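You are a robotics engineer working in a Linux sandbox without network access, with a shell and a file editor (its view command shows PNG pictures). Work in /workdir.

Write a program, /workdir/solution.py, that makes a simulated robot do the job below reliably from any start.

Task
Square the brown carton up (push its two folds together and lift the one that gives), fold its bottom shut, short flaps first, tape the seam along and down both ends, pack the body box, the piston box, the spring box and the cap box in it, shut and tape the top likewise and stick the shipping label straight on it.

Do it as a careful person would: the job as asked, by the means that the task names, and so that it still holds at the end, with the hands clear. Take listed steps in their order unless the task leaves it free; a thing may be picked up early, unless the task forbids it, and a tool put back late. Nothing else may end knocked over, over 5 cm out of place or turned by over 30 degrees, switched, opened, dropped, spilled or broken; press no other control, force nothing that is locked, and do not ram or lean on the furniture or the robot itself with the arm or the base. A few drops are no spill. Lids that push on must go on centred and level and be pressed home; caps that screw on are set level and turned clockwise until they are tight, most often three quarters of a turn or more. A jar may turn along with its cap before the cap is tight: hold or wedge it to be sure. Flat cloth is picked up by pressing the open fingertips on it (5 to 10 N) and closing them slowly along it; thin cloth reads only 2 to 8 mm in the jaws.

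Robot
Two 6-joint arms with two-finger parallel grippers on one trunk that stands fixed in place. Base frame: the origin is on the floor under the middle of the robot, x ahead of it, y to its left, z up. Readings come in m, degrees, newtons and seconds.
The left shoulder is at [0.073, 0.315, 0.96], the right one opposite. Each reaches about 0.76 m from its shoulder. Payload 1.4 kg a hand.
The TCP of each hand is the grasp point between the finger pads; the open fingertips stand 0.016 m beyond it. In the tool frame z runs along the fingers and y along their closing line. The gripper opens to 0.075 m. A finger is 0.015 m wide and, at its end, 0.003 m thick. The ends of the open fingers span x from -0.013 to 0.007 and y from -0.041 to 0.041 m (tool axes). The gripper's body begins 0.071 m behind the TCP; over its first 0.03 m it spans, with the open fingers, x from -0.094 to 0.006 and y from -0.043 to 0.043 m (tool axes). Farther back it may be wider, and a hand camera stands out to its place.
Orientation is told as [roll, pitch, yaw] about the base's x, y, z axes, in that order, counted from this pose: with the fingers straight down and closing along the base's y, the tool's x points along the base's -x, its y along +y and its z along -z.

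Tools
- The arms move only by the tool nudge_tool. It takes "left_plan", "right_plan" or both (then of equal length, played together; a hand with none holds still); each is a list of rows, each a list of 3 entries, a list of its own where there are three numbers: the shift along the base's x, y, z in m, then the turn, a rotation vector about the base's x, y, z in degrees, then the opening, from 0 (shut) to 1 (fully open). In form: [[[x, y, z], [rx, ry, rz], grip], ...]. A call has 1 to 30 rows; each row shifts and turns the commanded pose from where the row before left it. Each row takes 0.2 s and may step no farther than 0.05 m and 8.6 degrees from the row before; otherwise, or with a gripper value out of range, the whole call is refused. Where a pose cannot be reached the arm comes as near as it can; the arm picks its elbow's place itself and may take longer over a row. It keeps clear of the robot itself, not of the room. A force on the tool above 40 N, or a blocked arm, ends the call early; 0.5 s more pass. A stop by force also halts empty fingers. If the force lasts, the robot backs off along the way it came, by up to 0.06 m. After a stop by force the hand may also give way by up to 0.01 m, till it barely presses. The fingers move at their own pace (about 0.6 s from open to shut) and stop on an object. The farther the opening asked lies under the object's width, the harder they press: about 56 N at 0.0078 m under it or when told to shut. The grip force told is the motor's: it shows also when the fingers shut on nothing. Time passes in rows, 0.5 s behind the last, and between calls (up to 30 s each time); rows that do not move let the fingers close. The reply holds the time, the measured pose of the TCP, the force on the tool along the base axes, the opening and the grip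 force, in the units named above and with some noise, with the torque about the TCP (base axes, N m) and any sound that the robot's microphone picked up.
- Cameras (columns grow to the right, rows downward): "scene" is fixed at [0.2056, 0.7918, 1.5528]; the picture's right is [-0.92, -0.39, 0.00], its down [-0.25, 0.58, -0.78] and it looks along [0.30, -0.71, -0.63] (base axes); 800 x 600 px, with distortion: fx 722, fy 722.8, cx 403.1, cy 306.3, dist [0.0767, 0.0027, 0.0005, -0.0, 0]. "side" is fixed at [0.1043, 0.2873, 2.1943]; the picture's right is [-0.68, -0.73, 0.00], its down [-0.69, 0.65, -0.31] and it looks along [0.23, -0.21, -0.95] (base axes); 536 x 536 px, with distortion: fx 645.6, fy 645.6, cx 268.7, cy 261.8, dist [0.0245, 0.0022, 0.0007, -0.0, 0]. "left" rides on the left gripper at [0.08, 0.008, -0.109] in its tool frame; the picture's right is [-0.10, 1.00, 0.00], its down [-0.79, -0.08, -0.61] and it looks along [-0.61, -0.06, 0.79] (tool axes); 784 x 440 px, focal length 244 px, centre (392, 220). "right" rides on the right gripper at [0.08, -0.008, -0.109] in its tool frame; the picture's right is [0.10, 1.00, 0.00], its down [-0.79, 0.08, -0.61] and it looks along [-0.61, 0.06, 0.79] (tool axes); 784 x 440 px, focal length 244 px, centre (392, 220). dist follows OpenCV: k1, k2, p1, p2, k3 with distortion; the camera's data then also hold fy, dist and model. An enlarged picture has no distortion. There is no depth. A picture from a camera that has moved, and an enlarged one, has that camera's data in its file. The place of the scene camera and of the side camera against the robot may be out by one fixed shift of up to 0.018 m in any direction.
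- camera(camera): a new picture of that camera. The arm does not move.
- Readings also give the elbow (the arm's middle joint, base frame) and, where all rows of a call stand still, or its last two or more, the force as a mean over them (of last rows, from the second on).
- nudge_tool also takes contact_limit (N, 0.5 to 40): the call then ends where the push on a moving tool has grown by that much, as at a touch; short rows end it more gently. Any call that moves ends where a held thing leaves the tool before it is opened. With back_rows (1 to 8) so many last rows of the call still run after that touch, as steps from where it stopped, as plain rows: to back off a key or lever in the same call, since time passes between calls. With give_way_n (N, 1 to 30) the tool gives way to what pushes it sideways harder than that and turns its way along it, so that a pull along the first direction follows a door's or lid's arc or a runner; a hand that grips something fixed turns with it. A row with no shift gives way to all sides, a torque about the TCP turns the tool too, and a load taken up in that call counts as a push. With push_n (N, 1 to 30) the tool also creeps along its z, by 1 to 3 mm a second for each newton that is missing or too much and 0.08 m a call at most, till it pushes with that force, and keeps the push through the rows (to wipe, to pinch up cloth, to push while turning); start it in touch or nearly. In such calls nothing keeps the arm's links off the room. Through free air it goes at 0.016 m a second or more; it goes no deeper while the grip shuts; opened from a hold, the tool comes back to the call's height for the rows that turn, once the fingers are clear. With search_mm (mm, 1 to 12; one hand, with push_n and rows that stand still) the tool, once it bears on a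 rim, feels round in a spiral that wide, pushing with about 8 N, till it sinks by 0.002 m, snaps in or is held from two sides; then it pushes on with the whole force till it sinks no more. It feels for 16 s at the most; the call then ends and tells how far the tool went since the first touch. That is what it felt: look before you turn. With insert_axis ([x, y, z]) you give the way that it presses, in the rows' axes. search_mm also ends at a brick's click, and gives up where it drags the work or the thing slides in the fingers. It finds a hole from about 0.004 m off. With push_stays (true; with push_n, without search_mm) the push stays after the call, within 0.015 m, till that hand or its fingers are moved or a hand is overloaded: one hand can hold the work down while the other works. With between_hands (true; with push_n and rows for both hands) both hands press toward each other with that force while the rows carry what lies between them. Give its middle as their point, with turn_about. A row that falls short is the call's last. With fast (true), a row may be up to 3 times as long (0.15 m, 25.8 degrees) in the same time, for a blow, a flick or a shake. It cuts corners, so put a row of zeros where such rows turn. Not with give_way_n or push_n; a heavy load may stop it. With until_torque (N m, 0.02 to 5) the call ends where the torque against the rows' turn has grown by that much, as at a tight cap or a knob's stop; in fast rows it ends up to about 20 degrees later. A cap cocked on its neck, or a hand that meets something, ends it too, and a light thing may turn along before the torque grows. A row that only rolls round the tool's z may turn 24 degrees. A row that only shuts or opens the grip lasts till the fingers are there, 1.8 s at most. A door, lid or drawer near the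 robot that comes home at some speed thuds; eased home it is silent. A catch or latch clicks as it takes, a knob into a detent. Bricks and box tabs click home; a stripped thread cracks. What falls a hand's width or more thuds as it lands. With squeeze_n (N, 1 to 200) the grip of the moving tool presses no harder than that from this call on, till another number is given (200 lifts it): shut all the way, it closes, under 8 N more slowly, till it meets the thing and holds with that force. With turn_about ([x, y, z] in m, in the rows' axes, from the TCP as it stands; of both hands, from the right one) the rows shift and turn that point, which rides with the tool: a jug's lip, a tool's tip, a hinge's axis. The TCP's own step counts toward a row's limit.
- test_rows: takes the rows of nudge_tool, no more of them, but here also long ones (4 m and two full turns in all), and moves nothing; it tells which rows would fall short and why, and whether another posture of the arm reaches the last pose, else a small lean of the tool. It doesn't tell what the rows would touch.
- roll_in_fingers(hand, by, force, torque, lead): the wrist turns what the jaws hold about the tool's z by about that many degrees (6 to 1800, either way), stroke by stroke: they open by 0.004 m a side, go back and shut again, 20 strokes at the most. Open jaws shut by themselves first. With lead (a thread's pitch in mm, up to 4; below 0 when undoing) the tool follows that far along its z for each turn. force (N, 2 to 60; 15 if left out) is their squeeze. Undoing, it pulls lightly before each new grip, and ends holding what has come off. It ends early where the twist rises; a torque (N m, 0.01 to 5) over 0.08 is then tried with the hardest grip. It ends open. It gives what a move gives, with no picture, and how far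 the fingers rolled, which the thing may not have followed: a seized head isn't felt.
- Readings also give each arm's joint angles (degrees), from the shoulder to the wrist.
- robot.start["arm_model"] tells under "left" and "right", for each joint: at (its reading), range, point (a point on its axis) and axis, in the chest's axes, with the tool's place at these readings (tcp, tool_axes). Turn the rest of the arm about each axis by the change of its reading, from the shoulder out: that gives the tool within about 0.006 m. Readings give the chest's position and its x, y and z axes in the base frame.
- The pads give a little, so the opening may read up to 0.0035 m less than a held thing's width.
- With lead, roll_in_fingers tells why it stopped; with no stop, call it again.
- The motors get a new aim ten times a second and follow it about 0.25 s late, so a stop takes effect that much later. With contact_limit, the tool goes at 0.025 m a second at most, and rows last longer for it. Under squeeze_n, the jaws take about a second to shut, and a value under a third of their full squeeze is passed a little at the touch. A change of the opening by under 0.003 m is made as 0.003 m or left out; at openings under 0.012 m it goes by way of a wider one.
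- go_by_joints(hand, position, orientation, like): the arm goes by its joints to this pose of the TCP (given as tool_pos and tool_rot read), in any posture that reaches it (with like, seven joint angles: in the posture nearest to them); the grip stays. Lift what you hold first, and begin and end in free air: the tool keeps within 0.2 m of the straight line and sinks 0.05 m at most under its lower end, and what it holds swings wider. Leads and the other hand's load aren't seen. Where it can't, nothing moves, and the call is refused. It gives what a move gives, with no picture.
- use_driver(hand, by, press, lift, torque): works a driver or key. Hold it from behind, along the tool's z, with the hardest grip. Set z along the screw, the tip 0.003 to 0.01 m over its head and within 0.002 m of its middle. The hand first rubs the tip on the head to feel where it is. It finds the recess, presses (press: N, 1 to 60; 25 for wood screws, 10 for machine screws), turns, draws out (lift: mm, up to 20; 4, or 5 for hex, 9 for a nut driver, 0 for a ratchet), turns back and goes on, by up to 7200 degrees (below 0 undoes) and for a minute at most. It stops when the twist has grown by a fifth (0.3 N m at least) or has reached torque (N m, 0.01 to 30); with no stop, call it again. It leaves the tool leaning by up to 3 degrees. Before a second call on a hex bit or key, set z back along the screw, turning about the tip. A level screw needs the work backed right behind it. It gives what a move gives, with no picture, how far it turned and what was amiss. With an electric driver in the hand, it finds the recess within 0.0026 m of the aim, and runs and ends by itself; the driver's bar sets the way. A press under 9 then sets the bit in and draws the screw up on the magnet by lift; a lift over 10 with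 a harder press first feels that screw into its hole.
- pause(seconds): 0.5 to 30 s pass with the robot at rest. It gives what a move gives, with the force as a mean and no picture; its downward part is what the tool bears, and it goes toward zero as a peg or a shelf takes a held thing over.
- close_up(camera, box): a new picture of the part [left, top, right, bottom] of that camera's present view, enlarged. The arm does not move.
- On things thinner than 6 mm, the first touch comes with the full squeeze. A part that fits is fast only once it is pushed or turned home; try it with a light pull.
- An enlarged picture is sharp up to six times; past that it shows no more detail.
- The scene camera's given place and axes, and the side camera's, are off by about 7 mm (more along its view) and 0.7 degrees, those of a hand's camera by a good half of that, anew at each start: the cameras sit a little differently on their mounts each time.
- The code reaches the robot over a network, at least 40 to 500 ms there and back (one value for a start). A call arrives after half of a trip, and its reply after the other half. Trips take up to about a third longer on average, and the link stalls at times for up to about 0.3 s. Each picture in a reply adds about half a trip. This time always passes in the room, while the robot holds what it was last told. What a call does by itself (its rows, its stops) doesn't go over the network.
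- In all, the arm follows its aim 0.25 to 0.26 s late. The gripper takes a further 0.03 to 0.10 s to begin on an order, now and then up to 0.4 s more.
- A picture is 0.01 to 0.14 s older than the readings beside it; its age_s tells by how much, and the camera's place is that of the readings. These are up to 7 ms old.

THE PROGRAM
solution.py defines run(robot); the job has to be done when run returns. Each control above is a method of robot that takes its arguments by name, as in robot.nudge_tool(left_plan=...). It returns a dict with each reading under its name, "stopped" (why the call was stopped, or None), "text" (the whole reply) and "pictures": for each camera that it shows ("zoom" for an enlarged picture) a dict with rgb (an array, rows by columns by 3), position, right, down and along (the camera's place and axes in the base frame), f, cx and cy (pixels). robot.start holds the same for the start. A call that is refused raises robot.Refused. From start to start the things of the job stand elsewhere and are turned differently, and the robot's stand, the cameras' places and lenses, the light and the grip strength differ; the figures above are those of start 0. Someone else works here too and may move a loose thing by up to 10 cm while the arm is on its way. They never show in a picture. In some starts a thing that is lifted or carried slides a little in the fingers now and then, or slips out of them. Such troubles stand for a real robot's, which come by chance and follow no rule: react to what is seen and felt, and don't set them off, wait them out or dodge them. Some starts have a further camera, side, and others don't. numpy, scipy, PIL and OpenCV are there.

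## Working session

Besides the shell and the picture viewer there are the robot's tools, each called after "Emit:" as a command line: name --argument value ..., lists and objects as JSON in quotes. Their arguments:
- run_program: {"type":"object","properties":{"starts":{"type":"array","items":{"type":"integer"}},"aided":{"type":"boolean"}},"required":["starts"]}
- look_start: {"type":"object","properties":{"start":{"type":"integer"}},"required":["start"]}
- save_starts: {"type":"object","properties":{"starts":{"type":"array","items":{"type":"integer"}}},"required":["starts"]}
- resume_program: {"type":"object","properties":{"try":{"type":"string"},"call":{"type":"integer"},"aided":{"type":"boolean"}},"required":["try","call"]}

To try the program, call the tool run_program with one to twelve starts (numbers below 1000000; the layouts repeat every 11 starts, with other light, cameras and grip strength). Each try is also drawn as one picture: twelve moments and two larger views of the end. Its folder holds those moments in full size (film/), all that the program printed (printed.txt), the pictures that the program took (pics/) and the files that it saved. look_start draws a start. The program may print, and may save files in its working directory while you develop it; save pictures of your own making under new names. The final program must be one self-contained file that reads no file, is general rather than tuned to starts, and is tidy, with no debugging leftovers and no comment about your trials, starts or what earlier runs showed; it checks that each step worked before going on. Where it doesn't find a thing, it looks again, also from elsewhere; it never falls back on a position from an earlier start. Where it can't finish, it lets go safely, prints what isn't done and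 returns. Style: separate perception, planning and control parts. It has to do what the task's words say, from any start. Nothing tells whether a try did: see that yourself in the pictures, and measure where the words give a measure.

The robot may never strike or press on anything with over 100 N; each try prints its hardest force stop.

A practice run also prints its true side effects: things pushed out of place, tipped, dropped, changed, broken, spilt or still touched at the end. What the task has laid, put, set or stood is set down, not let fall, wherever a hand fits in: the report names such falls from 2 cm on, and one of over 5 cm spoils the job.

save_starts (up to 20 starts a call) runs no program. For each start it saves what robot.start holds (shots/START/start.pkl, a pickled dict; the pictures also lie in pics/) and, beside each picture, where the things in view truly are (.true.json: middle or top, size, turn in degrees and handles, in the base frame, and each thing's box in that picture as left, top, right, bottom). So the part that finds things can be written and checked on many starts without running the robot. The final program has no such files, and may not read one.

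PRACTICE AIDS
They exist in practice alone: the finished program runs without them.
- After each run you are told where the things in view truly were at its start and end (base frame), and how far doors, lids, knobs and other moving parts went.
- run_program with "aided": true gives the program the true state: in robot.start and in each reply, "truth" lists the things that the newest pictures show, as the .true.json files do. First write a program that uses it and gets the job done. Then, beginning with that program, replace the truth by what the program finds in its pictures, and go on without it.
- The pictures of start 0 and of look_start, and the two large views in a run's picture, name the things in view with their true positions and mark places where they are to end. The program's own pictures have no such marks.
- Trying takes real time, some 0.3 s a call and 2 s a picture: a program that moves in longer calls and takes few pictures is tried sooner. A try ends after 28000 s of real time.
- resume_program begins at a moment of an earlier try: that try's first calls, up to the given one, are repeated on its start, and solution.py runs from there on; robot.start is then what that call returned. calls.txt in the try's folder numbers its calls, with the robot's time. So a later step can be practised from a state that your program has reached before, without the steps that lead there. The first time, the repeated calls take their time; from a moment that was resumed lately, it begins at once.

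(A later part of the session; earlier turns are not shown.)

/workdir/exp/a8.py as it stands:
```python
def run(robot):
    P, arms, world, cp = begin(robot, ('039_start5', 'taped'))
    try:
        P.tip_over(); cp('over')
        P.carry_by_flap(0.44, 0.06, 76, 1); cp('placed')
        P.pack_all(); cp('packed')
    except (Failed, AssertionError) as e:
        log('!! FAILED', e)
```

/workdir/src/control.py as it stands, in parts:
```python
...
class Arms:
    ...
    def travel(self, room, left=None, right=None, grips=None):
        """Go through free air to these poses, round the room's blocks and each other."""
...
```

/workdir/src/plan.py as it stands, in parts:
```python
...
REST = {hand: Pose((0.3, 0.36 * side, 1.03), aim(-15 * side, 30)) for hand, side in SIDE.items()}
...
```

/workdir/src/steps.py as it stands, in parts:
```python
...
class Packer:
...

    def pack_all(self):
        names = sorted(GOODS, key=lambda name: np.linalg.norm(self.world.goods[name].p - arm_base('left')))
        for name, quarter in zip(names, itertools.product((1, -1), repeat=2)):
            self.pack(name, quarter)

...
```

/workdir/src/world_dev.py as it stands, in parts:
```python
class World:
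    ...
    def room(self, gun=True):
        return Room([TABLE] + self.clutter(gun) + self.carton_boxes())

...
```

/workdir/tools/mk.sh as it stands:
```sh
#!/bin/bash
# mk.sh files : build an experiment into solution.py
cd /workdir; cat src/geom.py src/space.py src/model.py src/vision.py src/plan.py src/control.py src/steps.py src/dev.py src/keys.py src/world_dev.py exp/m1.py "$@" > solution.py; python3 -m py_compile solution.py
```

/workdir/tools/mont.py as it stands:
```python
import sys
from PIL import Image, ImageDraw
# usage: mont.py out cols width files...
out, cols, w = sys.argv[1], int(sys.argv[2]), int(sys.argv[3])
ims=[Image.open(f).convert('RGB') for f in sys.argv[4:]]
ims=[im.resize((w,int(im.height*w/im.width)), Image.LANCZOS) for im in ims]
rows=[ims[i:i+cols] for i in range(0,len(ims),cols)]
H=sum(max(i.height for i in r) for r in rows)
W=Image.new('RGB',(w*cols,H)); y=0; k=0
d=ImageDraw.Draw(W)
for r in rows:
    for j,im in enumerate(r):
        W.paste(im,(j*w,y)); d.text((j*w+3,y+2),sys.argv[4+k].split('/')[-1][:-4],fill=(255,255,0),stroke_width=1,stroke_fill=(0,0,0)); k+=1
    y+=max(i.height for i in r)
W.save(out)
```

```bash
cd /workdir; grep -n "plan \|!!\|checkp" tmp/dry/log.txt | cut -c1-220 | head -60; grep -n "arms" src/dev.py src/control.py | grep '!!'; cat src/control.py
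```

```text
1:   plan tip [-23.    33.92  32.29  47.59 -45.8   37.88  59.77 -55.   -94.35   0.06  -0.01 -16.63   0.01  -0.     2.45] 0.62
17:== checkpoint over call 277
18:   plan flap carry [ -0.006 -36.716   0.033   0.     -0.001   0.068  20.893] [((180, 'right', 'left', 1), 0.83), ((180, 'right', 'front', -1), 0.24)]
33:== checkpoint placed call 295
34:   plan pack piston box (1, 1) [-0.03  22.39   0.05   0.031 14.    -5.73   2.541 -0.011  0.04  -2.643 -1.222 -1.169] 0.508
35:   plan goods turn piston box [  0.042  -0.055  93.81   -0.001 -18.767] 0.65
58:   !! arms 318 -0.006
60:   !! arms 319 -0.008
62:   !! arms 320 -0.003
64:   !! arms 321 -0.003
66:   !! arms 322 -0.003
68:   !! arms 323 -0.025
70:   !! arms 325 -0.007
72:   !! arms 326 -0.007
74:   !! arms 327 -0.007
76:   !! arms 328 -0.006
78:   !! arms 329 -0.005
80:   !! arms 330 -0.024
82:   plan pack body box (1, -1) [ -0.029  15.026   0.054   0.031  -6.777  -6.     -5.907   0.025   0.035 -15.025  -7.18   -1.644] 0.132
83:   plan goods turn body box [-0.003 -0.067 95.    -0.    -4.476] 1.0
85:   !! arms 333 -0.008
107:   !! arms 357 0.002
109:   !! arms 358 -0.004
111:   !! arms 359 -0.003
113:   !! arms 360 -0.003
115:   !! arms 361 -0.003
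117:   !! arms 362 -0.03
119:   !! arms 364 -0.015
121:   !! arms 365 -0.015
123:   !! arms 366 -0.015
125:   !! body 367 leave_goods left -0.007
126:   !! arms 367 -0.015
128:   !! body 368 leave_goods left -0.007
129:   !! arms 368 -0.013
131:   !! arms 369 -0.03
133:   plan pack cap box (-1, 1) [ -0.028  19.437   0.05    0.031 -13.633  -5.585  -6.     -0.025  -0.034  -0.366  -4.584  -7.405] 0.684
134:   plan goods turn cap box [ -0.007  -0.082  86.053  -0.    -32.352] 0.999
136:   !! arms 372 -0.007
157:   !! route gap 0.007 ['left']
159:   !! arms 395 -0.059
161:   !! arms 396 -0.064
163:   !! arms 397 -0.062
165:   !! arms 398 -0.062
167:   !! arms 399 -0.062
169:   !! arms 400 -0.064
171:   !! arms 402 -0.029
173:   !! arms 403 -0.029
175:   !! arms 404 -0.029
177:   !! arms 405 -0.028
179:   !! arms 406 -0.027
181:   !! arms 407 -0.063
183:   plan pack spring box (-1, -1) [ -0.03   14.128   0.05    0.031   6.792  -6.      5.952  -0.013  -0.027 -20.    -14.283  10.82 ] 0.059
184:   plan goods turn spring box [  0.007  -0.026  95.      0.    -25.022] 1.0
185:   !! route gap 0.009 ['left']
187:   !! arms 410 -0.06
209:   !! arms 433 -0.031
211:   !! arms 434 -0.027
213:   !! arms 435 -0.027
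215:   !! arms 436 -0.027
217:   !! arms 437 -0.031
src/dev.py:45:    if c < 0.02: log('   !! arms', _N[0], round(c, 3))


# ---------------------------------------------------------------------------
# Control
# ---------------------------------------------------------------------------

JOINT_DRAG = np.array([0.22, 0.9, 0.45, 0.45, 0.58, 0.42])
NO_FORCE = np.zeros(3)
MAX_GIVE = 0.105


class Failed(Exception):
    """A step of the job did not work."""


class Arms:
    """Moves the two soft arms, aiming off so that they stand where wanted and push as wanted."""

    def __init__(self, robot):
        self.robot = robot
        self.reading = robot.start
        self.offset = {hand: np.zeros(6) for hand in SIDE}
        self.order = {hand: self._told(hand) for hand in SIDE}
        self.goal = {hand: (self.pose(hand), NO_FORCE) for hand in SIDE}
        self.drag = {hand: np.zeros(6) for hand in SIDE}
        self.trim = {hand: np.zeros(6) for hand in SIDE}
        self.grip = {hand: min(1.0, self.width(hand) / FULL_OPENING) for hand in SIDE}
        self.point = {hand: FINGERTIP for hand in SIDE}
        self.load = {hand: None for hand in SIDE}
        self.held = {hand: None for hand in SIDE}
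        self.astray = set()
        self.sounds = ''

    def _told(self, hand):
        return Pose(self.reading[hand + '_tool_pos'], from_rpy(self.reading[hand + '_tool_rot']))

    def joints(self, hand):
        return inverse(hand, self._told(hand))[0] + self.offset[hand]

    def pose(self, hand):
        return forward(hand, self.joints(hand))

    def tip(self, hand):
        return self.pose(hand) * self.point[hand]

    def width(self, hand):
        return self.reading[hand + '_width']

    def force(self, hand):
        return np.array(self.reading[hand + '_force'], float)

    def heard(self, sound):
        """Whether there was this sound since the last time of asking."""
        sounds, self.sounds = self.sounds, ''
        return sound in sounds

    def shape(self, hand):
        return hand_spheres(self.width(hand), self.held[hand])

    def spheres(self, hand):
        return arm_spheres(hand, self.joints(hand), self.shape(hand))

    def _aimed(self, hand, q, step, force):
        """The order under which the arm, arriving by this step, stands at q and pushes with this force."""
        self.drag[hand] = np.clip(self.drag[hand] + step / 0.15, -1, 1)
        slope = jacobian(hand, q, self.point[hand])[:3]
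        torque = slope.T @ force
        torque *= MAX_GIVE / max(MAX_GIVE, np.linalg.norm(slope @ (torque / JOINT_STIFFNESS)))
        if self.load[hand] is not None:
            middle, weight = self.load[hand]
            torque = torque + jacobian(hand, q, middle)[2] * weight
        q = q - self.offset[hand] + np.degrees(torque / JOINT_STIFFNESS) + JOINT_DRAG * self.drag[hand] + self.trim[hand]
        return forward(hand, np.clip(q, JOINT_RANGE[:, 0] + 0.5, JOINT_RANGE[:, 1] - 0.5))

    def _play(self, ways, grips, hold, **options):
        """Run lists of (joint angles, force), one for each moving hand. Tells whether they ran to the end."""
        orders = {hand: [] for hand in ways}
        for hand, way in ways.items():
            last = inverse(hand, self.goal[hand][0])[0]
            for q, force in way:
                orders[hand].append(self._aimed(hand, q, q - last, force))
                last = q
            self.goal[hand] = (forward(hand, last), way[-1][1])
            self.grip[hand] = grips.get(hand, self.grip[hand])
        plans = {hand: [] for hand in ways}
        for k in range(len(next(iter(orders.values())))):
            gaps = [self.order[hand].gap(orders[hand][k]) for hand in ways]
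            n = max(1, *(math.ceil(max(distance / 0.049, angle / 8.4)) for distance, angle in gaps))
            for hand in ways:
                a, b = self.order[hand], orders[hand][k]
                row = [((b.p - a.p) / n).tolist(), (rotvec(b.R @ a.R.T) / n).tolist(), float(self.grip[hand])]
                plans[hand] += [row] * n
                self.order[hand] = b
        for hand in ways:
            plans[hand] += [[[0.0] * 3, [0.0] * 3, float(self.grip[hand])]] * hold
        for k in range(0, len(next(iter(plans.values()))), 30):
            self.reading = self.robot.nudge_tool(**{hand + '_plan': plans[hand][k:k + 30] for hand in ways}, **options)
            self.sounds += ''.join(line for line in self.reading['text'].splitlines() if line.startswith('heard'))
            short = 'out of reach' in self.reading['text']
            if self.reading['stopped'] or short:
                for hand in ways:
                    self.order[hand], self.goal[hand] = self._told(hand), (self.pose(hand), NO_FORCE)
                self.astray |= set(ways) if short else set()
                trace(self, ways)  #DEV
                return False
        trace(self, ways)  #DEV
        return True

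    def move(self, left=None, right=None, grips=None, step=0.03, turn=6.0, hold=1, **options):
        """Go in straight lines through poses, or (pose, force) pairs; two hands keep in step."""
        grips = grips or {}
        keys = {hand: [key if isinstance(key, tuple) else (key, NO_FORCE) for key in (way if isinstance(way, list) else [way])]
                for hand, way in (('left', left), ('right', right)) if way is not None}
        count = max([len(way) for way in keys.values()] + [1])
        for hand in grips:
            keys.setdefault(hand, [self.goal[hand]])
        keys = {hand: [self.goal[hand]] + way + way[-1:] * (count - len(way)) for hand, way in keys.items()}
        ways = {hand: [] for hand in keys}
        for k in range(count):
            legs = {hand: way[k:k + 2] for hand, way in keys.items()}
            n = max(1, *(math.ceil(max(*(np.array(a.gap(b)) / (step, turn)), np.linalg.norm(g - f) / 2.5) - 1e-6)
                         for (a, f), (b, g) in legs.values()))
            for hand, ((a, f), (b, g)) in legs.items():
                ways[hand] += [(inverse(hand, a.toward(b, s))[0], f + s * (g - f)) for s in np.arange(1, n + 1) / n]
        return self._play(ways, grips, hold, **options)

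    def steer(self, keys, extra, spare):
        """Go to each hand's (pose, expected force), pushing with `extra` besides, and correct that by the miss, up to `spare`."""
        if not self.move(**{hand: (pose, force + extra.get(hand, NO_FORCE)) for hand, (pose, force) in keys.items()}, hold=0):
            raise Failed('an arm was stopped')
        for hand, (pose, _) in keys.items():
            slope = jacobian(hand, self.joints(hand), self.point[hand])[:3]
            give = slope / JOINT_STIFFNESS @ slope.T + 0.001 * np.eye(3)
            force = extra.get(hand, NO_FORCE) + 0.7 * np.linalg.solve(give, pose * self.point[hand] - self.tip(hand))
            extra[hand] = force * spare / max(spare, np.linalg.norm(force))

    def push(self, hold=1, **forces):
        """Push with these forces from where the hands stand."""
        return self.move(**{hand: (self.pose(hand), force) for hand, force in forces.items()}, hold=hold)

    def settle(self, *hands, within=0.0015):
        """Correct the aim of hands in free air till they stand where they were sent."""
        for _ in range(3):
            errors = {hand: inverse(hand, self.goal[hand][0])[0] - self.joints(hand) for hand in hands
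                      if np.linalg.norm(self.goal[hand][0] * self.point[hand] - self.tip(hand)) > within}
            if not errors:
                return
            for hand, error in errors.items():
                onward = error * self.drag[hand] > 0.05
                self.trim[hand] = np.clip(self.trim[hand] + np.where(onward, error, 0), -1.5, 1.5)
                self.drag[hand] = np.where(np.abs(error) > 0.1, np.sign(error), self.drag[hand])
            self.move(**{hand: self.goal[hand] for hand in errors}, hold=0)

    def set_grip(self, hold=3, **grips):
        return self.move(grips=grips, hold=hold)

    def wait(self, seconds):
        self.reading = self.robot.pause(seconds=seconds)

    def travel(self, room, left=None, right=None, grips=None):
        """Go through free air to these poses, round the room's blocks and each other."""
        grips = grips or {}
        goals = {hand: pose for hand, pose in (('left', left), ('right', right)) if pose is not None}
        for hand in self.astray & set(goals):
            told = self._told(hand)
            self.reading = self.robot.go_by_joints(hand=hand, position=told.p.tolist(), orientation=to_rpy(told.R).tolist())
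            self.order[hand] = told
            self.astray.discard(hand)
        for hand in goals:
            self.trim[hand] = np.zeros(6)
        shapes = {hand: hand_spheres(max(self.width(hand), FULL_OPENING * grips.get(hand, 0)), self.held[hand]) for hand in SIDE}
        options = []
        for turns in itertools.permutations(goals):
            spheres, ways, gap = {hand: self.spheres(hand) for hand in SIDE}, {}, 1.0
            for hand in turns:
                ways[hand], least = route(hand, self.pose(hand), goals[hand], room, shapes[hand], spheres[OTHER[hand]])
                spheres[hand], gap = arm_spheres(hand, ways[hand][-1], shapes[hand]), min(gap, least)
            options.append((gap, ways))
            if gap > 0.012:
                break
        gap, ways = max(options, key=lambda option: option[0])
        if gap < 0.012: log('   !! route gap', round(gap, 3), list(ways))  #DEV
        if gap < -0.01:
            raise Failed('there is no free way for the arms')
        count = max(len(way) for way in ways.values())
        together = {hand: way + way[-1:] * (count - len(way)) for hand, way in ways.items()}
        legs = [{hand: way} for hand, way in ways.items()]
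        if len(ways) == 2 and all(clearance(arm_spheres('left', a, shapes['left']), arm_spheres('right', b, shapes['right'])) > 0.05
                                  for a, b in zip(together['left'], together['right'])):
            legs = [together]
        for leg in legs:
            if not self._play({hand: [(q, NO_FORCE) for q in way] for hand, way in leg.items()}, grips, 1):
                raise Failed('an arm was stopped on its way')

    def picture(self, camera, box=None):
        reply = self.robot.camera(camera=camera) if box is None else self.robot.close_up(camera=camera, box=[int(v) for v in box])
        seen(self, reply)  #DEV
        return reply['pictures'][camera if box is None else 'zoom']
```

```bash
cd /workdir; python3 - <<'E'
s=open('src/steps.py').read()
s=s.replace("""    def pack_all(self):
""","""    def pack_all(self):
        self.arms.travel(self.world.room(), right=REST['right'])
""")
open('src/steps.py','w').write(s)
E
tools/mk.sh exp/a8.py; python3 tools/dry.py 5 | cut -c1-170; cat tools/last.sh
```

```text
   !! body 368 leave_goods left -0.007
   !! body 369 leave_goods left -0.007
   !! body 443 leave_goods left -0.006
   !! body 444 leave_goods left -0.006
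start 5 calls 188 t 273
#!/bin/bash
# last.sh [cols width files...] : print log of newest run and make a montage
cd /workdir/runs; cd $(ls | sort | tail -1); date; pwd; [ -z "$NOLOG" ] && cut -c1-${CUT:-230} log.txt | tail -${TAIL:-60}
if [ $# -gt 2 ]; then c=$1; w=$2; shift 2; python3 /workdir/tools/mont.py /workdir/tmp/m.png $c $w $(ls $@); fi
```

Emit:
resume_program --try "039_start5" --call 260 --aided true

```text
start 5: the program ran to its end; ended at 764 s after 174 calls; force stops 1, the hardest at 40 N; side effects: none; picture: runs/042_start5/film.png
truly, at the start (base frame, m): brown carton middle [0.545, 0.173, 0.742], turned -88.0 degrees; body box middle [0.437, 0.437, 0.762], turned -88.0 degrees; brown carton inside top [0.503, 0.172, 0.818], turned -88.0 degrees; piston box middle [0.437, 0.349, 0.762], turned -93.0 degrees; spring box middle [0.559, 0.437, 0.762], turned -91.0 degrees; cap box middle [0.559, 0.349, 0.762], turned -87.0 degrees; shipping label middle [0.433, -0.351, 0.815], turned -106.0 degrees; brown carton back bottom flap middle [0.464, 0.021, 0.751], turned to 0.0 degrees (shut 90.0, open 0.0); brown carton right bottom flap middle [0.468, -0.009, 0.744], turned to -0.0 degrees (shut 90.0, open 0.0); brown carton front bottom flap middle [0.459, 0.171, 0.742], turned to 0.0 degrees (shut 90.0, open 0.0); brown carton left bottom flap middle [0.462, 0.201, 0.748], turned to 0.0 degrees (shut 90.0, open 0.0); brown carton back wall middle [0.55, 0.023, 0.751], turned to 178.0 degrees (shut 90.0, open 0.0); brown carton left wall middle [0.544, 0.203, 0.748], turned to 2.0 degrees (shut 90.0, open 0.0); red tape gun middle [0.538, -0.175, 0.769], turned -2.0 degrees; grey goods tray middle [0.498, 0.393, 0.745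], turned -90.0 degrees; brown carton back top flap middle [0.636, 0.026, 0.751], turned to 0.0 degrees (shut 90.0, open 0.0)
truly, at the end (base frame, m): brown carton middle [0.503, -0.019, 0.79], turned 155.0 degrees; body box middle [0.527, 0.021, 0.767], turned -175.0 degrees; brown carton inside top [0.536, 0.05, 0.748], turned 155.0 degrees; piston box middle [0.58, 0.031, 0.764], turned -29.0 degrees; spring box middle [0.467, 0.044, 0.786], turned -113.0 degrees; cap box middle [0.494, 0.101, 0.764], turned -127.0 degrees; shipping label middle [0.433, -0.351, 0.815], turned -106.0 degrees; brown carton right top flap middle [0.436, 0.096, 0.872], turned to -0.9 degrees (shut 90.0, open 0.0); brown carton front top flap middle [0.503, -0.02, 0.876], turned to -1.4 degrees (shut 90.0, open 0.0); brown carton back top flap middle [0.562, 0.118, 0.876], turned to 6.3 degrees (shut 90.0, open 0.0); brown carton right wall middle [0.437, 0.096, 0.79], turned to 88.5 degrees (shut 90.0, open 0.0); brown carton right bottom flap middle [0.472, 0.081, 0.745], turned to 89.7 degrees (shut 90.0, open 0.0); brown carton back wall middle [0.564, 0.122, 0.79], turned to 91.5 degrees (shut 90.0, open 0.0); brown carton left top flap middle [0.632, 0.006, 0.872], turned to -1.2 degrees (shut 90.0, open 0.0); brown carton front bottom flap middle [0.519, 0.015, 0.742], turned to 90.0 degrees (shut 90.0, open 0.0); brown carton back bottom flap middle [0.548, 0.087, 0.742], turned to 90.0 degrees (shut 90.0, open 0.0)
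truly, parts that move: brown carton back bottom flap turns from 90 (shut) to 0 (open) degrees: 0 at the start, 0 to 90.2 on the way, 90 at the end; brown carton right bottom flap turns from 90 (shut) to 0 (open) degrees: -0 at the start, -0 to 89.9 on the way, 89.7 at the end; brown carton front bottom flap turns from 90 (shut) to 0 (open) degrees: 0 at the start, 0 to 90.2 on the way, 90 at the end; brown carton left bottom flap turns from 90 (shut) to 0 (open) degrees: 0 at the start, 0 to 89.9 on the way, 89.7 at the end; brown carton back wall turns from 90 (shut) to 0 (open) degrees: 178 at the start, 91.5 to 178 on the way, 91.5 at the end; brown carton left wall turns from 90 (shut) to 0 (open) degrees: 2 at the start, 2 to 88.5 on the way, 88.5 at the end; brown carton back top flap turns from 90 (shut) to 0 (open) degrees: 0 at the start, 0 to 25.7 on the way, 6.3 at the end; brown carton front top flap turns from 90 (shut) to 0 (open) degrees: -0.1 at the start, -2.2 to 7.6 on the way, -1.4 at the end
```

```bash
cd /workdir; TAIL=150 CUT=170 tools/last.sh
```

```text
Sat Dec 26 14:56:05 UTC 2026
/workdir/runs/042_start5
336 settle t585 L 453 404 782 e 1 0 -8/0 -1 -0 F 1 0 -2 w47
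337 leave_go t586 L 454 405 778 e 2 1 -3/0 -1 -0 F -1 -1 9 w47
338 leave_go t588 L 454 404 779 e 2 0 -2/0 -1 -0 F 0 -1 0 w68
339 pack t589 L 452 404 820 e 0 -0 -12/0 -1 -0 F -0 0 -1 w68
   goods body box [0.455, 0.402, 0.762] -9.0 0
   goods piston box [0.623, 0.006, 0.764] -35.0 0
342 take_goo t599 L 447 378 821 e -4 6 -11/1 2 1 F -1 -0 0 w68
343 take_goo t601 L 446 379 773 e -4 7 -9/1 2 1 F -0 -0 0 w68
344 settle t602 L 441 377 768 e -9 4 -14/0 3 1 F 2 -1 -1 w68
345 settle t602 L 448 375 777 e -3 3 -5/0 1 0 F 1 1 -1 w68
346 settle t603 L 448 371 777 e -2 -1 -5/0 1 -0 F -1 1 -1 w68
347 take_goo t606 L 450 371 779 e 0 -1 -3/0 1 -0 F 0 -0 0 w47
348 take_goo t607 L 449 371 831 e -1 -1 -6/0 0 -0 F -0 0 -1 w47
   !! margin 349 left -37.1 [  30.   26.   86.   32.   83. -155.]
349 pack t613 L 537 47 966 e -3 29 -19/-15 15 32 F -0 2 -1 w47
   !! margin 350 left -39.4 [  30.   31.   88.   26.   83. -157.]
350 pack t615 L 546 42 926 e -3 31 -20/-16 16 34 F 0 -1 -0 w47
   !! margin 351 left -39.4 [  30.   31.   88.   26.   83. -157.]
351 settle t616 L 547 39 930 e -2 28 -16/-17 16 33 F 1 -1 -0 w47
   !! margin 352 left -39.4 [  30.   31.   88.   26.   83. -157.]
352 settle t616 L 548 38 930 e -2 27 -15/-17 16 33 F 1 -1 -1 w47
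   !! margin 353 left -39.4 [  30.   31.   88.   26.   83. -157.]
353 settle t617 L 546 38 928 e -4 27 -17/-17 16 33 F 2 -1 -1 w47
   !! margin 354 left -46.5 [  30.   52.   86.    9.   83. -164.]
354 pack t621 L 631 -18 948 e 53 -10 149/-40 4 32 F -0 0 3 w47
   !! STOP 354 stopped in row 16 (left hand): the arm was blocked (hand on something outside); the commanded pose is now the  ['stopped in row 16 (left hand): the arm was
   !! body 354 pack left -0.037
   !! margin 356 left -46.5 [  30.   54.   86.    7.   83. -164.]
356 leave_go t629 L 631 -26 948 e 53 -18 161/-42 7 29 F -2 1 1 w47
   !! STOP 356 stopped in row 30 (left hand): the arm was blocked (hand on something outside); the commanded pose is now the  ['stopped in row 30 (left hand): the arm was
   !! body 356 leave_goods left -0.04
357 leave_go t630 L 630 -31 953 e -0 -5 5/-0 -1 -1 F -2 1 2 w55
   !! margin 358 left -46.5 [  30.   31.   88.   26.   83. -157.]
358 pack t634 L 545 31 927 e -5 20 -19/-17 17 33 F 2 -0 0 w55
   !! body 358 pack left -0.023
      want [ 0.607 -0.023  0.763]
   goods body box [0.554, -0.018, 0.769] 142.0 96
   goods piston box [0.607, -0.018, 0.764] -37.0 6
   carton [ 0.538 -0.065  0.79 ] x [-0.77  0.64  0.  ] y [ 0. -0.  1.] open 88 kb=90 fb=90 lb=90 rb=90 kt=6 n 11 fit 0.0015
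   plan pack cap box (-1, 1) [ -0.005   8.001   0.055   0.031 -14.     -6.     -6.     -0.04    0.037 -18.456 -19.412 -15.912] -11.366
   plan goods turn cap box [ -0.019  -0.077  95.     -0.001 -35.   ] 0.997
   !! margin 361 left 1.5 [-6. 37. 95. 13. 88. -2.]
361 take_goo t646 L 558 347 817 e -2 -2 -15/-2 -0 -1 F -1 -0 0 w68
362 take_goo t648 L 557 349 768 e -3 0 -14/-2 -0 -1 F -0 1 -0 w68
363 settle t649 L 557 348 769 e -3 -1 -13/-2 -0 -1 F -1 -0 -0 w68
364 settle t649 L 562 350 782 e 3 1 0/-1 -1 -0 F 2 0 -1 w68
365 settle t650 L 563 343 782 e 4 -6 0/-1 -1 -1 F 0 0 -0 w68
366 take_goo t653 L 564 344 784 e 4 -5 2/-1 -1 -1 F -0 -0 0 w47
367 take_goo t654 L 564 343 842 e 4 -6 5/-1 -2 -1 F 1 0 -1 w47
368 pack t659 L 429 412 793 e 8 -0 3/3 -3 -2 F -1 -0 -1 w47
369 settle t660 L 422 417 782 e 1 5 -8/2 -2 -1 F -2 -1 1 w47
370 settle t660 L 422 417 782 e 1 5 -8/2 -2 -0 F -1 1 -0 w47
371 settle t661 L 423 414 782 e 1 2 -8/1 -2 -0 F -2 0 2 w47
372 leave_go t662 L 423 414 781 e 1 2 0/1 -2 -0 F -1 0 9 w47
373 leave_go t664 L 423 416 783 e 1 4 2/2 -2 -0 F 1 -1 1 w68
374 pack t665 L 424 408 820 e 2 -4 -12/-1 -3 -0 F 0 1 -1 w68
   goods cap box [0.424, 0.412, 0.762] 7.0 0
376 take_goo t669 L 421 418 818 e -2 1 -14/0 -2 1 F -1 -1 0 w68
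377 take_goo t671 L 420 418 768 e -4 1 -14/0 -2 1 F -1 -0 1 w68
378 settle t671 L 419 417 767 e -4 0 -15/1 -2 0 F -1 -0 1 w68
379 settle t672 L 423 418 773 e -0 1 -9/1 -1 0 F 0 0 0 w68
380 settle t673 L 424 417 772 e 0 -0 -10/0 -2 -0 F -1 -1 1 w68
381 take_goo t676 L 424 416 772 e 0 -1 -10/0 -2 -0 F -0 -0 -1 w47
382 take_goo t677 L 424 415 829 e 1 -2 -8/0 -2 -0 F 0 -0 -2 w47
383 pack t683 L 514 97 978 e -2 3 -10/-1 1 -1 F 0 2 -2 w47
384 pack t684 L 526 85 948 e -1 3 -2/-2 0 -1 F -2 2 1 w47
385 settle t685 L 526 84 947 e -2 2 -2/0 1 -0 F -2 2 1 w47
386 settle t686 L 526 83 948 e -2 2 -2/0 0 -0 F -1 1 1 w47
387 settle t687 L 525 83 948 e -2 2 -2/0 0 0 F -2 2 2 w47
   !! margin 388 left -8.0 [ 32.  82.  14.  83. 104. -14.]
388 pack t690 L 500 88 822 e -7 5 28/1 -0 -0 F -1 1 10 w47
   !! body 388 pack left -0.021
   !! margin 390 left -8.0 [ 32.  82.  14.  83. 104. -14.]
390 settle t692 L 501 89 821 e -6 7 27/1 -0 -0 F 1 -1 14 w47
   !! body 390 settle left -0.021
   !! margin 391 left -8.0 [ 32.  82.  14.  83. 104. -14.]
391 settle t692 L 500 89 820 e -6 6 26/1 0 -0 F -3 2 10 w47
   !! body 391 settle left -0.021
   !! margin 392 left -8.0 [ 32.  82.  14.  83. 104. -14.]
392 settle t693 L 501 89 820 e -6 6 25/1 0 -0 F -1 0 10 w47
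   !! body 392 settle left -0.021
   !! margin 393 left -8.0 [ 32.  84.  14.  81. 104. -14.]
393 leave_go t697 L 501 90 816 e -7 8 32/1 0 0 F -1 1 12 w47
   !! body 393 leave_goods left -0.021
   !! margin 394 left -8.0 [ 32.  84.  14.  81. 104. -14.]
394 leave_go t698 L 499 86 788 e -9 4 4/0 2 0 F 1 -1 10 w55
   !! body 394 leave_goods left -0.02
   !! margin 395 left -8.0 [ 29.  45.  51.  61.  97. -27.]
395 pack t702 L 519 76 929 e -8 -6 -20/-2 4 -1 F 2 -0 1 w55
   !! body 395 pack left -0.021
      want [0.564 0.054 0.764]
   goods body box [0.525, 0.018, 0.767] 52.0 90
   goods piston box [0.581, 0.025, 0.764] -29.0 0
   goods cap box [0.497, 0.087, 0.789] -128.0 41
   carton [ 0.509 -0.028  0.79 ] x [-0.91  0.42  0.  ] y [-0.   -0.01  1.  ] open 88 kb=90 fb=90 lb=90 rb=90 kt=6 n 10 fit 0.0015
   plan pack spring box (-1, -1) [ -0.005   8.      0.055   0.032  14.     -5.991   6.     -0.04    0.034 -20.    -19.696  20.   ] -3.268
   plan goods turn spring box [  0.015  -0.04   95.      0.    -27.872] 0.998
398 take_goo t711 L 557 440 819 e -2 3 -13/-2 -0 -1 F 2 1 2 w68
399 take_goo t712 L 555 439 769 e -3 2 -13/-2 -0 -1 F 0 -0 -0 w68
400 settle t713 L 553 437 770 e -5 -0 -12/-2 0 -0 F -1 1 -1 w68
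401 settle t714 L 559 435 778 e 1 -2 -4/-1 -0 -0 F -0 -0 -1 w68
402 settle t715 L 561 434 783 e 3 -3 1/-1 -1 -1 F 1 1 -0 w68
403 take_goo t717 L 562 434 786 e 3 -3 4/-1 -1 -1 F 1 -1 -1 w46
404 take_goo t719 L 561 434 842 e 3 -3 5/-1 -1 -1 F 0 0 -0 w46
405 pack t723 L 463 378 795 e 5 0 5/2 -4 -1 F -1 1 0 w46
406 settle t724 L 459 380 784 e 1 2 -6/2 -2 -1 F -2 1 3 w46
407 settle t725 L 459 380 783 e 1 2 -7/2 -2 -0 F -1 -1 4 w46
408 settle t726 L 459 380 783 e 1 2 -7/1 -2 -0 F -2 -0 5 w46
409 leave_go t727 L 460 380 782 e 1 2 1/1 -2 -0 F 0 -0 13 w46
410 leave_go t728 L 453 375 763 e -5 -3 -18/-1 0 -0 F -1 -1 4 w68
411 pack t730 L 458 374 815 e 0 -4 -17/-1 -1 0 F 1 -1 -0 w68
   goods body box [0.529, 0.029, 0.767] -14.0 90
   goods piston box [0.586, 0.037, 0.764] -30.0 0
   goods spring box [0.462, 0.376, 0.762] 4.0 0
   goods cap box [0.503, 0.102, 0.78] -126.0 27
413 take_goo t734 L 461 384 819 e -1 3 -13/1 -2 0 F -0 -1 1 w68
414 take_goo t735 L 459 383 770 e -3 2 -12/1 -2 0 F 0 -0 1 w68
415 settle t736 L 456 382 765 e -5 1 -17/0 -1 0 F -2 -1 -0 w68
416 settle t737 L 458 381 769 e -4 -0 -13/0 -1 0 F 0 0 -1 w68
417 settle t737 L 461 380 772 e -0 -1 -10/0 -2 0 F 2 0 -0 w68
418 take_goo t740 L 462 380 773 e 1 -1 -9/0 -2 0 F 0 0 -2 w47
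419 take_goo t742 L 462 379 828 e 0 -2 -9/0 -2 0 F 0 1 -1 w47
420 pack t747 L 432 82 976 e -1 2 -10/-3 -1 -1 F -0 1 0 w47
421 pack t749 L 441 73 949 e -4 3 1/-3 -0 0 F -3 2 4 w47
422 settle t750 L 441 71 948 e -4 1 0/-1 -0 -0 F -4 3 6 w47
423 settle t750 L 441 71 948 e -4 1 0/-1 0 -0 F -3 4 5 w47
424 settle t751 L 441 71 948 e -4 1 0/-1 0 -0 F -3 3 6 w47
   !! margin 425 left -8.0 [26. 82. 14. 85. 76.  8.]
425 pack t755 L 463 40 796 e -12 -2 -5/-1 1 -1 F 1 1 5 w47
   !! margin 427 left -8.0 [26. 82. 14. 85. 76.  8.]
427 settle t756 L 463 41 797 e -12 -1 -5/-1 1 -1 F 2 -1 6 w47
   !! margin 428 left -8.0 [26. 82. 14. 85. 76.  8.]
428 settle t757 L 464 43 797 e -11 1 -5/-1 1 -1 F 2 -1 5 w47
   !! margin 429 left -8.0 [26. 82. 14. 85. 76.  8.]
429 settle t758 L 464 43 796 e -10 1 -6/-1 1 0 F -2 1 5 w47
   !! margin 430 left -8.0 [26. 83. 14. 84. 76.  8.]
430 leave_go t759 L 465 43 795 e -11 1 5/-0 1 0 F -2 2 7 w47
   !! body 430 leave_goods left -0.008
   !! margin 431 left -8.0 [26. 83. 14. 84. 76.  8.]
431 leave_go t761 L 464 43 797 e -13 1 7/-0 2 0 F 1 -0 0 w55
   !! body 431 leave_goods left -0.008
   !! margin 432 left -8.0 [22. 27. 81. 48. 71. 20.]
432 pack t764 L 441 70 931 e -4 -0 -17/-1 1 -0 F 1 -0 0 w55
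      want [0.477 0.036 0.763]
   goods body box [0.527, 0.021, 0.767] -175.0 90
   goods piston box [0.58, 0.031, 0.764] -29.0 0
   goods spring box [0.467, 0.044, 0.786] -113.0 34
   goods cap box [0.494, 0.101, 0.764] -127.0 0
   carton [ 0.503 -0.019  0.791] x [-0.91  0.42  0.  ] y [ 0. -0.  1.] open 88 kb=90 fb=90 lb=90 rb=90 kt=6 n 10 fit 0.0019
== checkpoint packed call 434
```

```bash
cd /workdir; head -85 runs/042_start5/log.txt | cut -c1-190
```

```text
   plan tip [-23.    33.92  32.29  47.59 -45.8   37.88  59.77 -55.   -94.35   0.06  -0.01 -16.63   0.01  -0.     2.45] 0.62
261 approach t444 L 515 124 867 e -2 1 -3/0 0 0 F -1 0 -0 w0 | R 439 -105 871 e 1 -0 0/-0 -0 -0 F 2 1 -0 w75
262 pinch t446 L 511 109 853 e 0 2 -2/0 0 0 F 0 -0 1 w0 | R 442 -91 851 e -2 -2 -5/-0 1 -0 F 1 -1 1 w75
263 settle t447 L 510 107 851 e -2 -0 -4/0 0 0 F 1 -0 -0 w0 | R 447 -89 856 e 2 -0 0/0 -0 -0 F 0 -0 -0 w75
264 settle t447 L 510 107 853 e -1 0 -2/-0 0 0 F 1 0 -0 w0 | R 447 -88 858 e 2 1 3/-0 -1 0 F 1 -0 -1 w75
265 settle t448 L 511 108 853 e -1 1 -1/0 0 0 F -0 -0 -1 w0 | R 444 -88 857 e -0 1 2/0 -0 0 F -0 -0 -0 w75
266 pinch t449 L 506 96 855 e -3 -3 0/0 0 -0 F -1 2 -1 w0 | R 447 -78 857 e -0 4 1/0 -0 1 F -2 -2 0 w75
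267 pinch t451 L 507 92 858 e -2 -7 3/-1 -0 -1 F 4 9 1 w0 | R 447 -75 858 e -0 6 3/1 -0 1 F -3 -8 0 w75
268 pinch t452 L 503 94 863 e -6 -6 -7/0 1 -1 F 4 8 -2 w0 | R 451 -74 884 e 4 7 13/1 -2 1 F -4 -9 0 w75
   carton [ 0.445 -0.057  0.879] x [ 0.92 -0.4  -0.01] y [-0.05 -0.08 -1.  ] open 88 kb=90 fb=90 lb=90 rb=90 n 10 fit 0.0017
270 pinch t456 L 554 80 906 e -9 -5 -13/1 2 -1 F -1 6 -2 w0 | R 495 -83 932 e 11 5 17/2 -5 1 F -4 -8 2 w75
   carton [ 0.518 -0.08   0.913] x [-0.47 -0.03 -0.88] y [-0.82  0.39  0.42] open 88 kb=90 fb=90 lb=90 rb=90 ft=2 n 11 fit 0.0019
      want [ 0.498 -0.074  0.92 ] [ 0.636 -0.309 -0.707] [-0.636  0.308 -0.707]
272 pinch t459 L 568 53 903 e -28 -21 36/-7 2 -8 F -2 5 4 w0 | R 513 -86 892 e 24 -2 27/0 -8 -1 F -2 -6 6 w75
   ! 272  ['heard: thud']
   carton [ 0.565 -0.091  0.791] x [-0.98  0.2   0.  ] y [0. 0. 1.] open 88 kb=90 fb=90 lb=90 rb=90 kt=22 ft=8 n 10 fit 0.0015
      want [ 0.507 -0.075  0.864] [ 0. -0. -1.] [-0.802  0.597 -0.   ]
274 pinch t461 L 571 53 895 e -25 -21 47/-8 1 -8 F -1 3 6 w0 | R 514 -87 883 e 25 -3 36/1 -9 -1 F -4 -8 8 w75
275 pinch t463 L 601 82 858 e -2 -2 5/-1 1 -1 F -2 0 1 w0 | R 485 -93 881 e 3 1 31/3 -2 3 F 2 0 6 w75
276 withdraw t464 L 612 97 863 e -3 -2 -5/-0 0 -0 F 0 -0 -1 w0 | R 468 -110 881 e -2 1 15/3 -0 2 F 2 0 3 w75
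   carton [ 0.543 -0.097  0.805] x [-0.95  0.28 -0.16] y [-0.19 -0.09  0.98] open 88 kb=90 fb=90 lb=90 rb=90 kt=10 n 10 fit 0.0018
== checkpoint over call 277
   plan flap carry [-0.003 31.231  0.033 -0.003 -0.002  0.079 -0.02 ] [((0, 'right', 'back', -1), 0.86), ((0, 'right', 'front', 1), 0.85)]
278 carry_by t474 L 298 360 1030 e -2 0 0/0 -0 -0 F 1 -0 -0 w0 | R 506 31 961 e -2 -0 -4/-0 1 0 F -1 -1 0 w41
279 carry_by t476 R 545 33 921 e -1 -2 -4/-0 0 0 F -2 -1 0 w41
280 settle t476 R 547 35 926 e 2 -0 0/-0 -0 0 F -4 -2 -1 w41
281 settle t477 R 545 38 927 e -0 3 1/0 -0 0 F -1 0 -1 w41
282 settle t478 R 543 36 924 e -2 1 -1/0 0 -0 F -0 0 -0 w41
283 set_grip t480 R 543 34 924 e -2 -1 -2/-0 1 -0 F 0 0 -0 w0
   flap grip 0.0
284 carry_by t486 R 375 61 933 e 4 -0 6/1 -1 -0 F -0 -0 0 w0
   carton [ 0.547 -0.094  0.791] x [-0.96  0.26  0.  ] y [ 0. -0.  1.] open 88 kb=90 fb=90 lb=90 rb=90 kt=10 n 9 fit 0.0017
286 settle t487 R 370 61 927 e -1 0 0/0 -0 0 F 1 1 1 w0
287 carry_by t488 R 366 59 892 e -5 -2 -4/-0 1 -0 F -0 0 0 w0
   carton [ 0.547 -0.094  0.791] x [-0.96  0.26  0.  ] y [ 0. -0.  1.] open 88 kb=90 fb=90 lb=90 rb=90 kt=10 n 9 fit 0.0017
289 set_grip t490 R 366 59 890 e -5 -2 -5/-1 1 -0 F -0 -0 -0 w41
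290 carry_by t491 R 369 33 935 e -3 -1 -4/-0 1 0 F -1 -1 1 w41
   carton [ 0.547 -0.094  0.791] x [-0.96  0.26  0.  ] y [ 0. -0.  1.] open 88 kb=90 fb=90 lb=90 rb=90 kt=10 n 9 fit 0.0017
== checkpoint placed call 291
292 pack_all t495 R 301 -363 1032 e 1 -3 2/-1 -1 0 F 2 0 1 w41
   plan pack piston box (1, 1) [ -0.029  25.      0.051   0.031 -14.      2.833   6.      0.002  -0.005  -0.78    1.599  12.178] -3.756
   plan goods turn piston box [ 0.041 -0.039 95.    -0.006 -7.36 ] 0.865
293 take_goo t502 L 441 351 829 e -2 2 -3/-0 0 0 F -1 -1 -0 w68
294 take_goo t504 L 441 351 781 e -2 2 -1/-0 0 0 F -1 -0 -1 w68
295 settle t505 L 441 349 780 e -2 -0 -2/-0 0 0 F -2 -0 0 w68
296 settle t505 L 443 349 783 e -0 0 1/-0 0 0 F 1 1 -1 w68
297 take_goo t508 L 444 348 783 e 1 -0 1/-0 0 0 F 1 1 0 w47
298 take_goo t510 L 443 348 836 e -0 -1 -1/-0 -0 0 F 0 0 -1 w47
299 pack t514 L 459 358 790 e 0 -0 0/0 -0 0 F 0 0 -1 w47
300 leave_go t516 L 458 358 782 e -1 0 1/0 -0 0 F -1 0 2 w47
301 leave_go t517 L 458 358 782 e -1 0 1/0 -0 0 F 0 -1 1 w68
302 pack t518 L 461 358 831 e 2 -0 -1/0 -0 0 F 0 -1 -0 w68
   goods piston box [0.46, 0.348, 0.762] 2.0 0
305 take_goo t526 L 460 322 831 e -1 2 -1/-0 0 0 F -1 0 0 w68
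306 take_goo t528 L 457 322 781 e -4 2 -1/-0 0 0 F 1 0 0 w68
307 settle t528 L 456 321 779 e -5 2 -3/0 1 -0 F -2 2 1 w68
308 settle t529 L 462 319 783 e 1 -0 1/0 -0 0 F 1 -1 -1 w68
309 settle t530 L 462 319 781 e 1 -1 -1/-0 -0 -0 F 2 -0 -1 w68
310 take_goo t533 L 462 319 782 e 1 -1 -0/-0 -0 -0 F -0 -0 -0 w47
311 take_goo t534 L 462 318 837 e 1 -1 -0/-0 0 -0 F 0 0 -1 w47
   !! margin 312 left -23.1 [  33.   50.   44.   57.   95. -141.]
312 pack t540 L 595 13 983 e -2 17 -3/-12 4 21 F -3 2 -2 w47
   !! margin 313 left -26.6 [  33.   47.   58.   45.   93. -145.]
313 pack t541 L 597 13 960 e 0 15 14/-14 4 24 F 0 -1 2 w47
   !! margin 314 left -26.6 [  33.   47.   58.   45.   93. -145.]
314 settle t542 L 598 14 959 e 1 16 13/-14 3 24 F -1 -0 5 w47
   !! margin 315 left -26.6 [  33.   47.   58.   45.   93. -145.]
315 settle t543 L 598 14 958 e 1 16 11/-14 4 23 F -3 1 5 w47
   !! margin 316 left -26.6 [  33.   47.   58.   45.   93. -145.]
316 settle t544 L 599 14 957 e 2 16 11/-14 4 23 F -3 -0 8 w47
   !! margin 317 left -37.3 [  30.   55.   79.   15.   88. -155.]
317 pack t546 L 610 16 886 e 14 11 87/-22 6 31 F 0 -1 -0 w47
   !! STOP 317 stopped in row 9 (left hand): the force on the tool passed its limit at 40 N (the readings are from after the  ['stopped in row 9 (left hand): the force on the tool passed its
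   !! body 317 pack left -0.03
   !! margin 320 left -37.3 [  30.   56.   79.   14.   88. -155.]
320 leave_go t552 L 626 -19 881 e 30 -25 94/-35 5 26 F 0 -0 1 w47
   !! STOP 320 stopped in row 23 (left hand): the arm was blocked (hand on something outside); the commanded pose is now the  ['stopped in row 23 (left hand): the arm was blocked (hand on so
   !! body 320 leave_goods left -0.034
321 leave_go t554 L 628 -17 878 e 1 2 -3/1 -0 -1 F 0 0 5 w55
   !! body 321 leave_goods left -0.008
   !! margin 322 left -37.3 [  33.   47.   58.   45.   93. -145.]
322 pack t558 L 582 31 902 e -15 33 -45/-8 11 25 F -2 1 -1 w55
   !! body 322 pack left -0.025
      want [ 0.624 -0.003  0.764]
   goods piston box [0.628, 0.009, 0.764] -34.0 0
```

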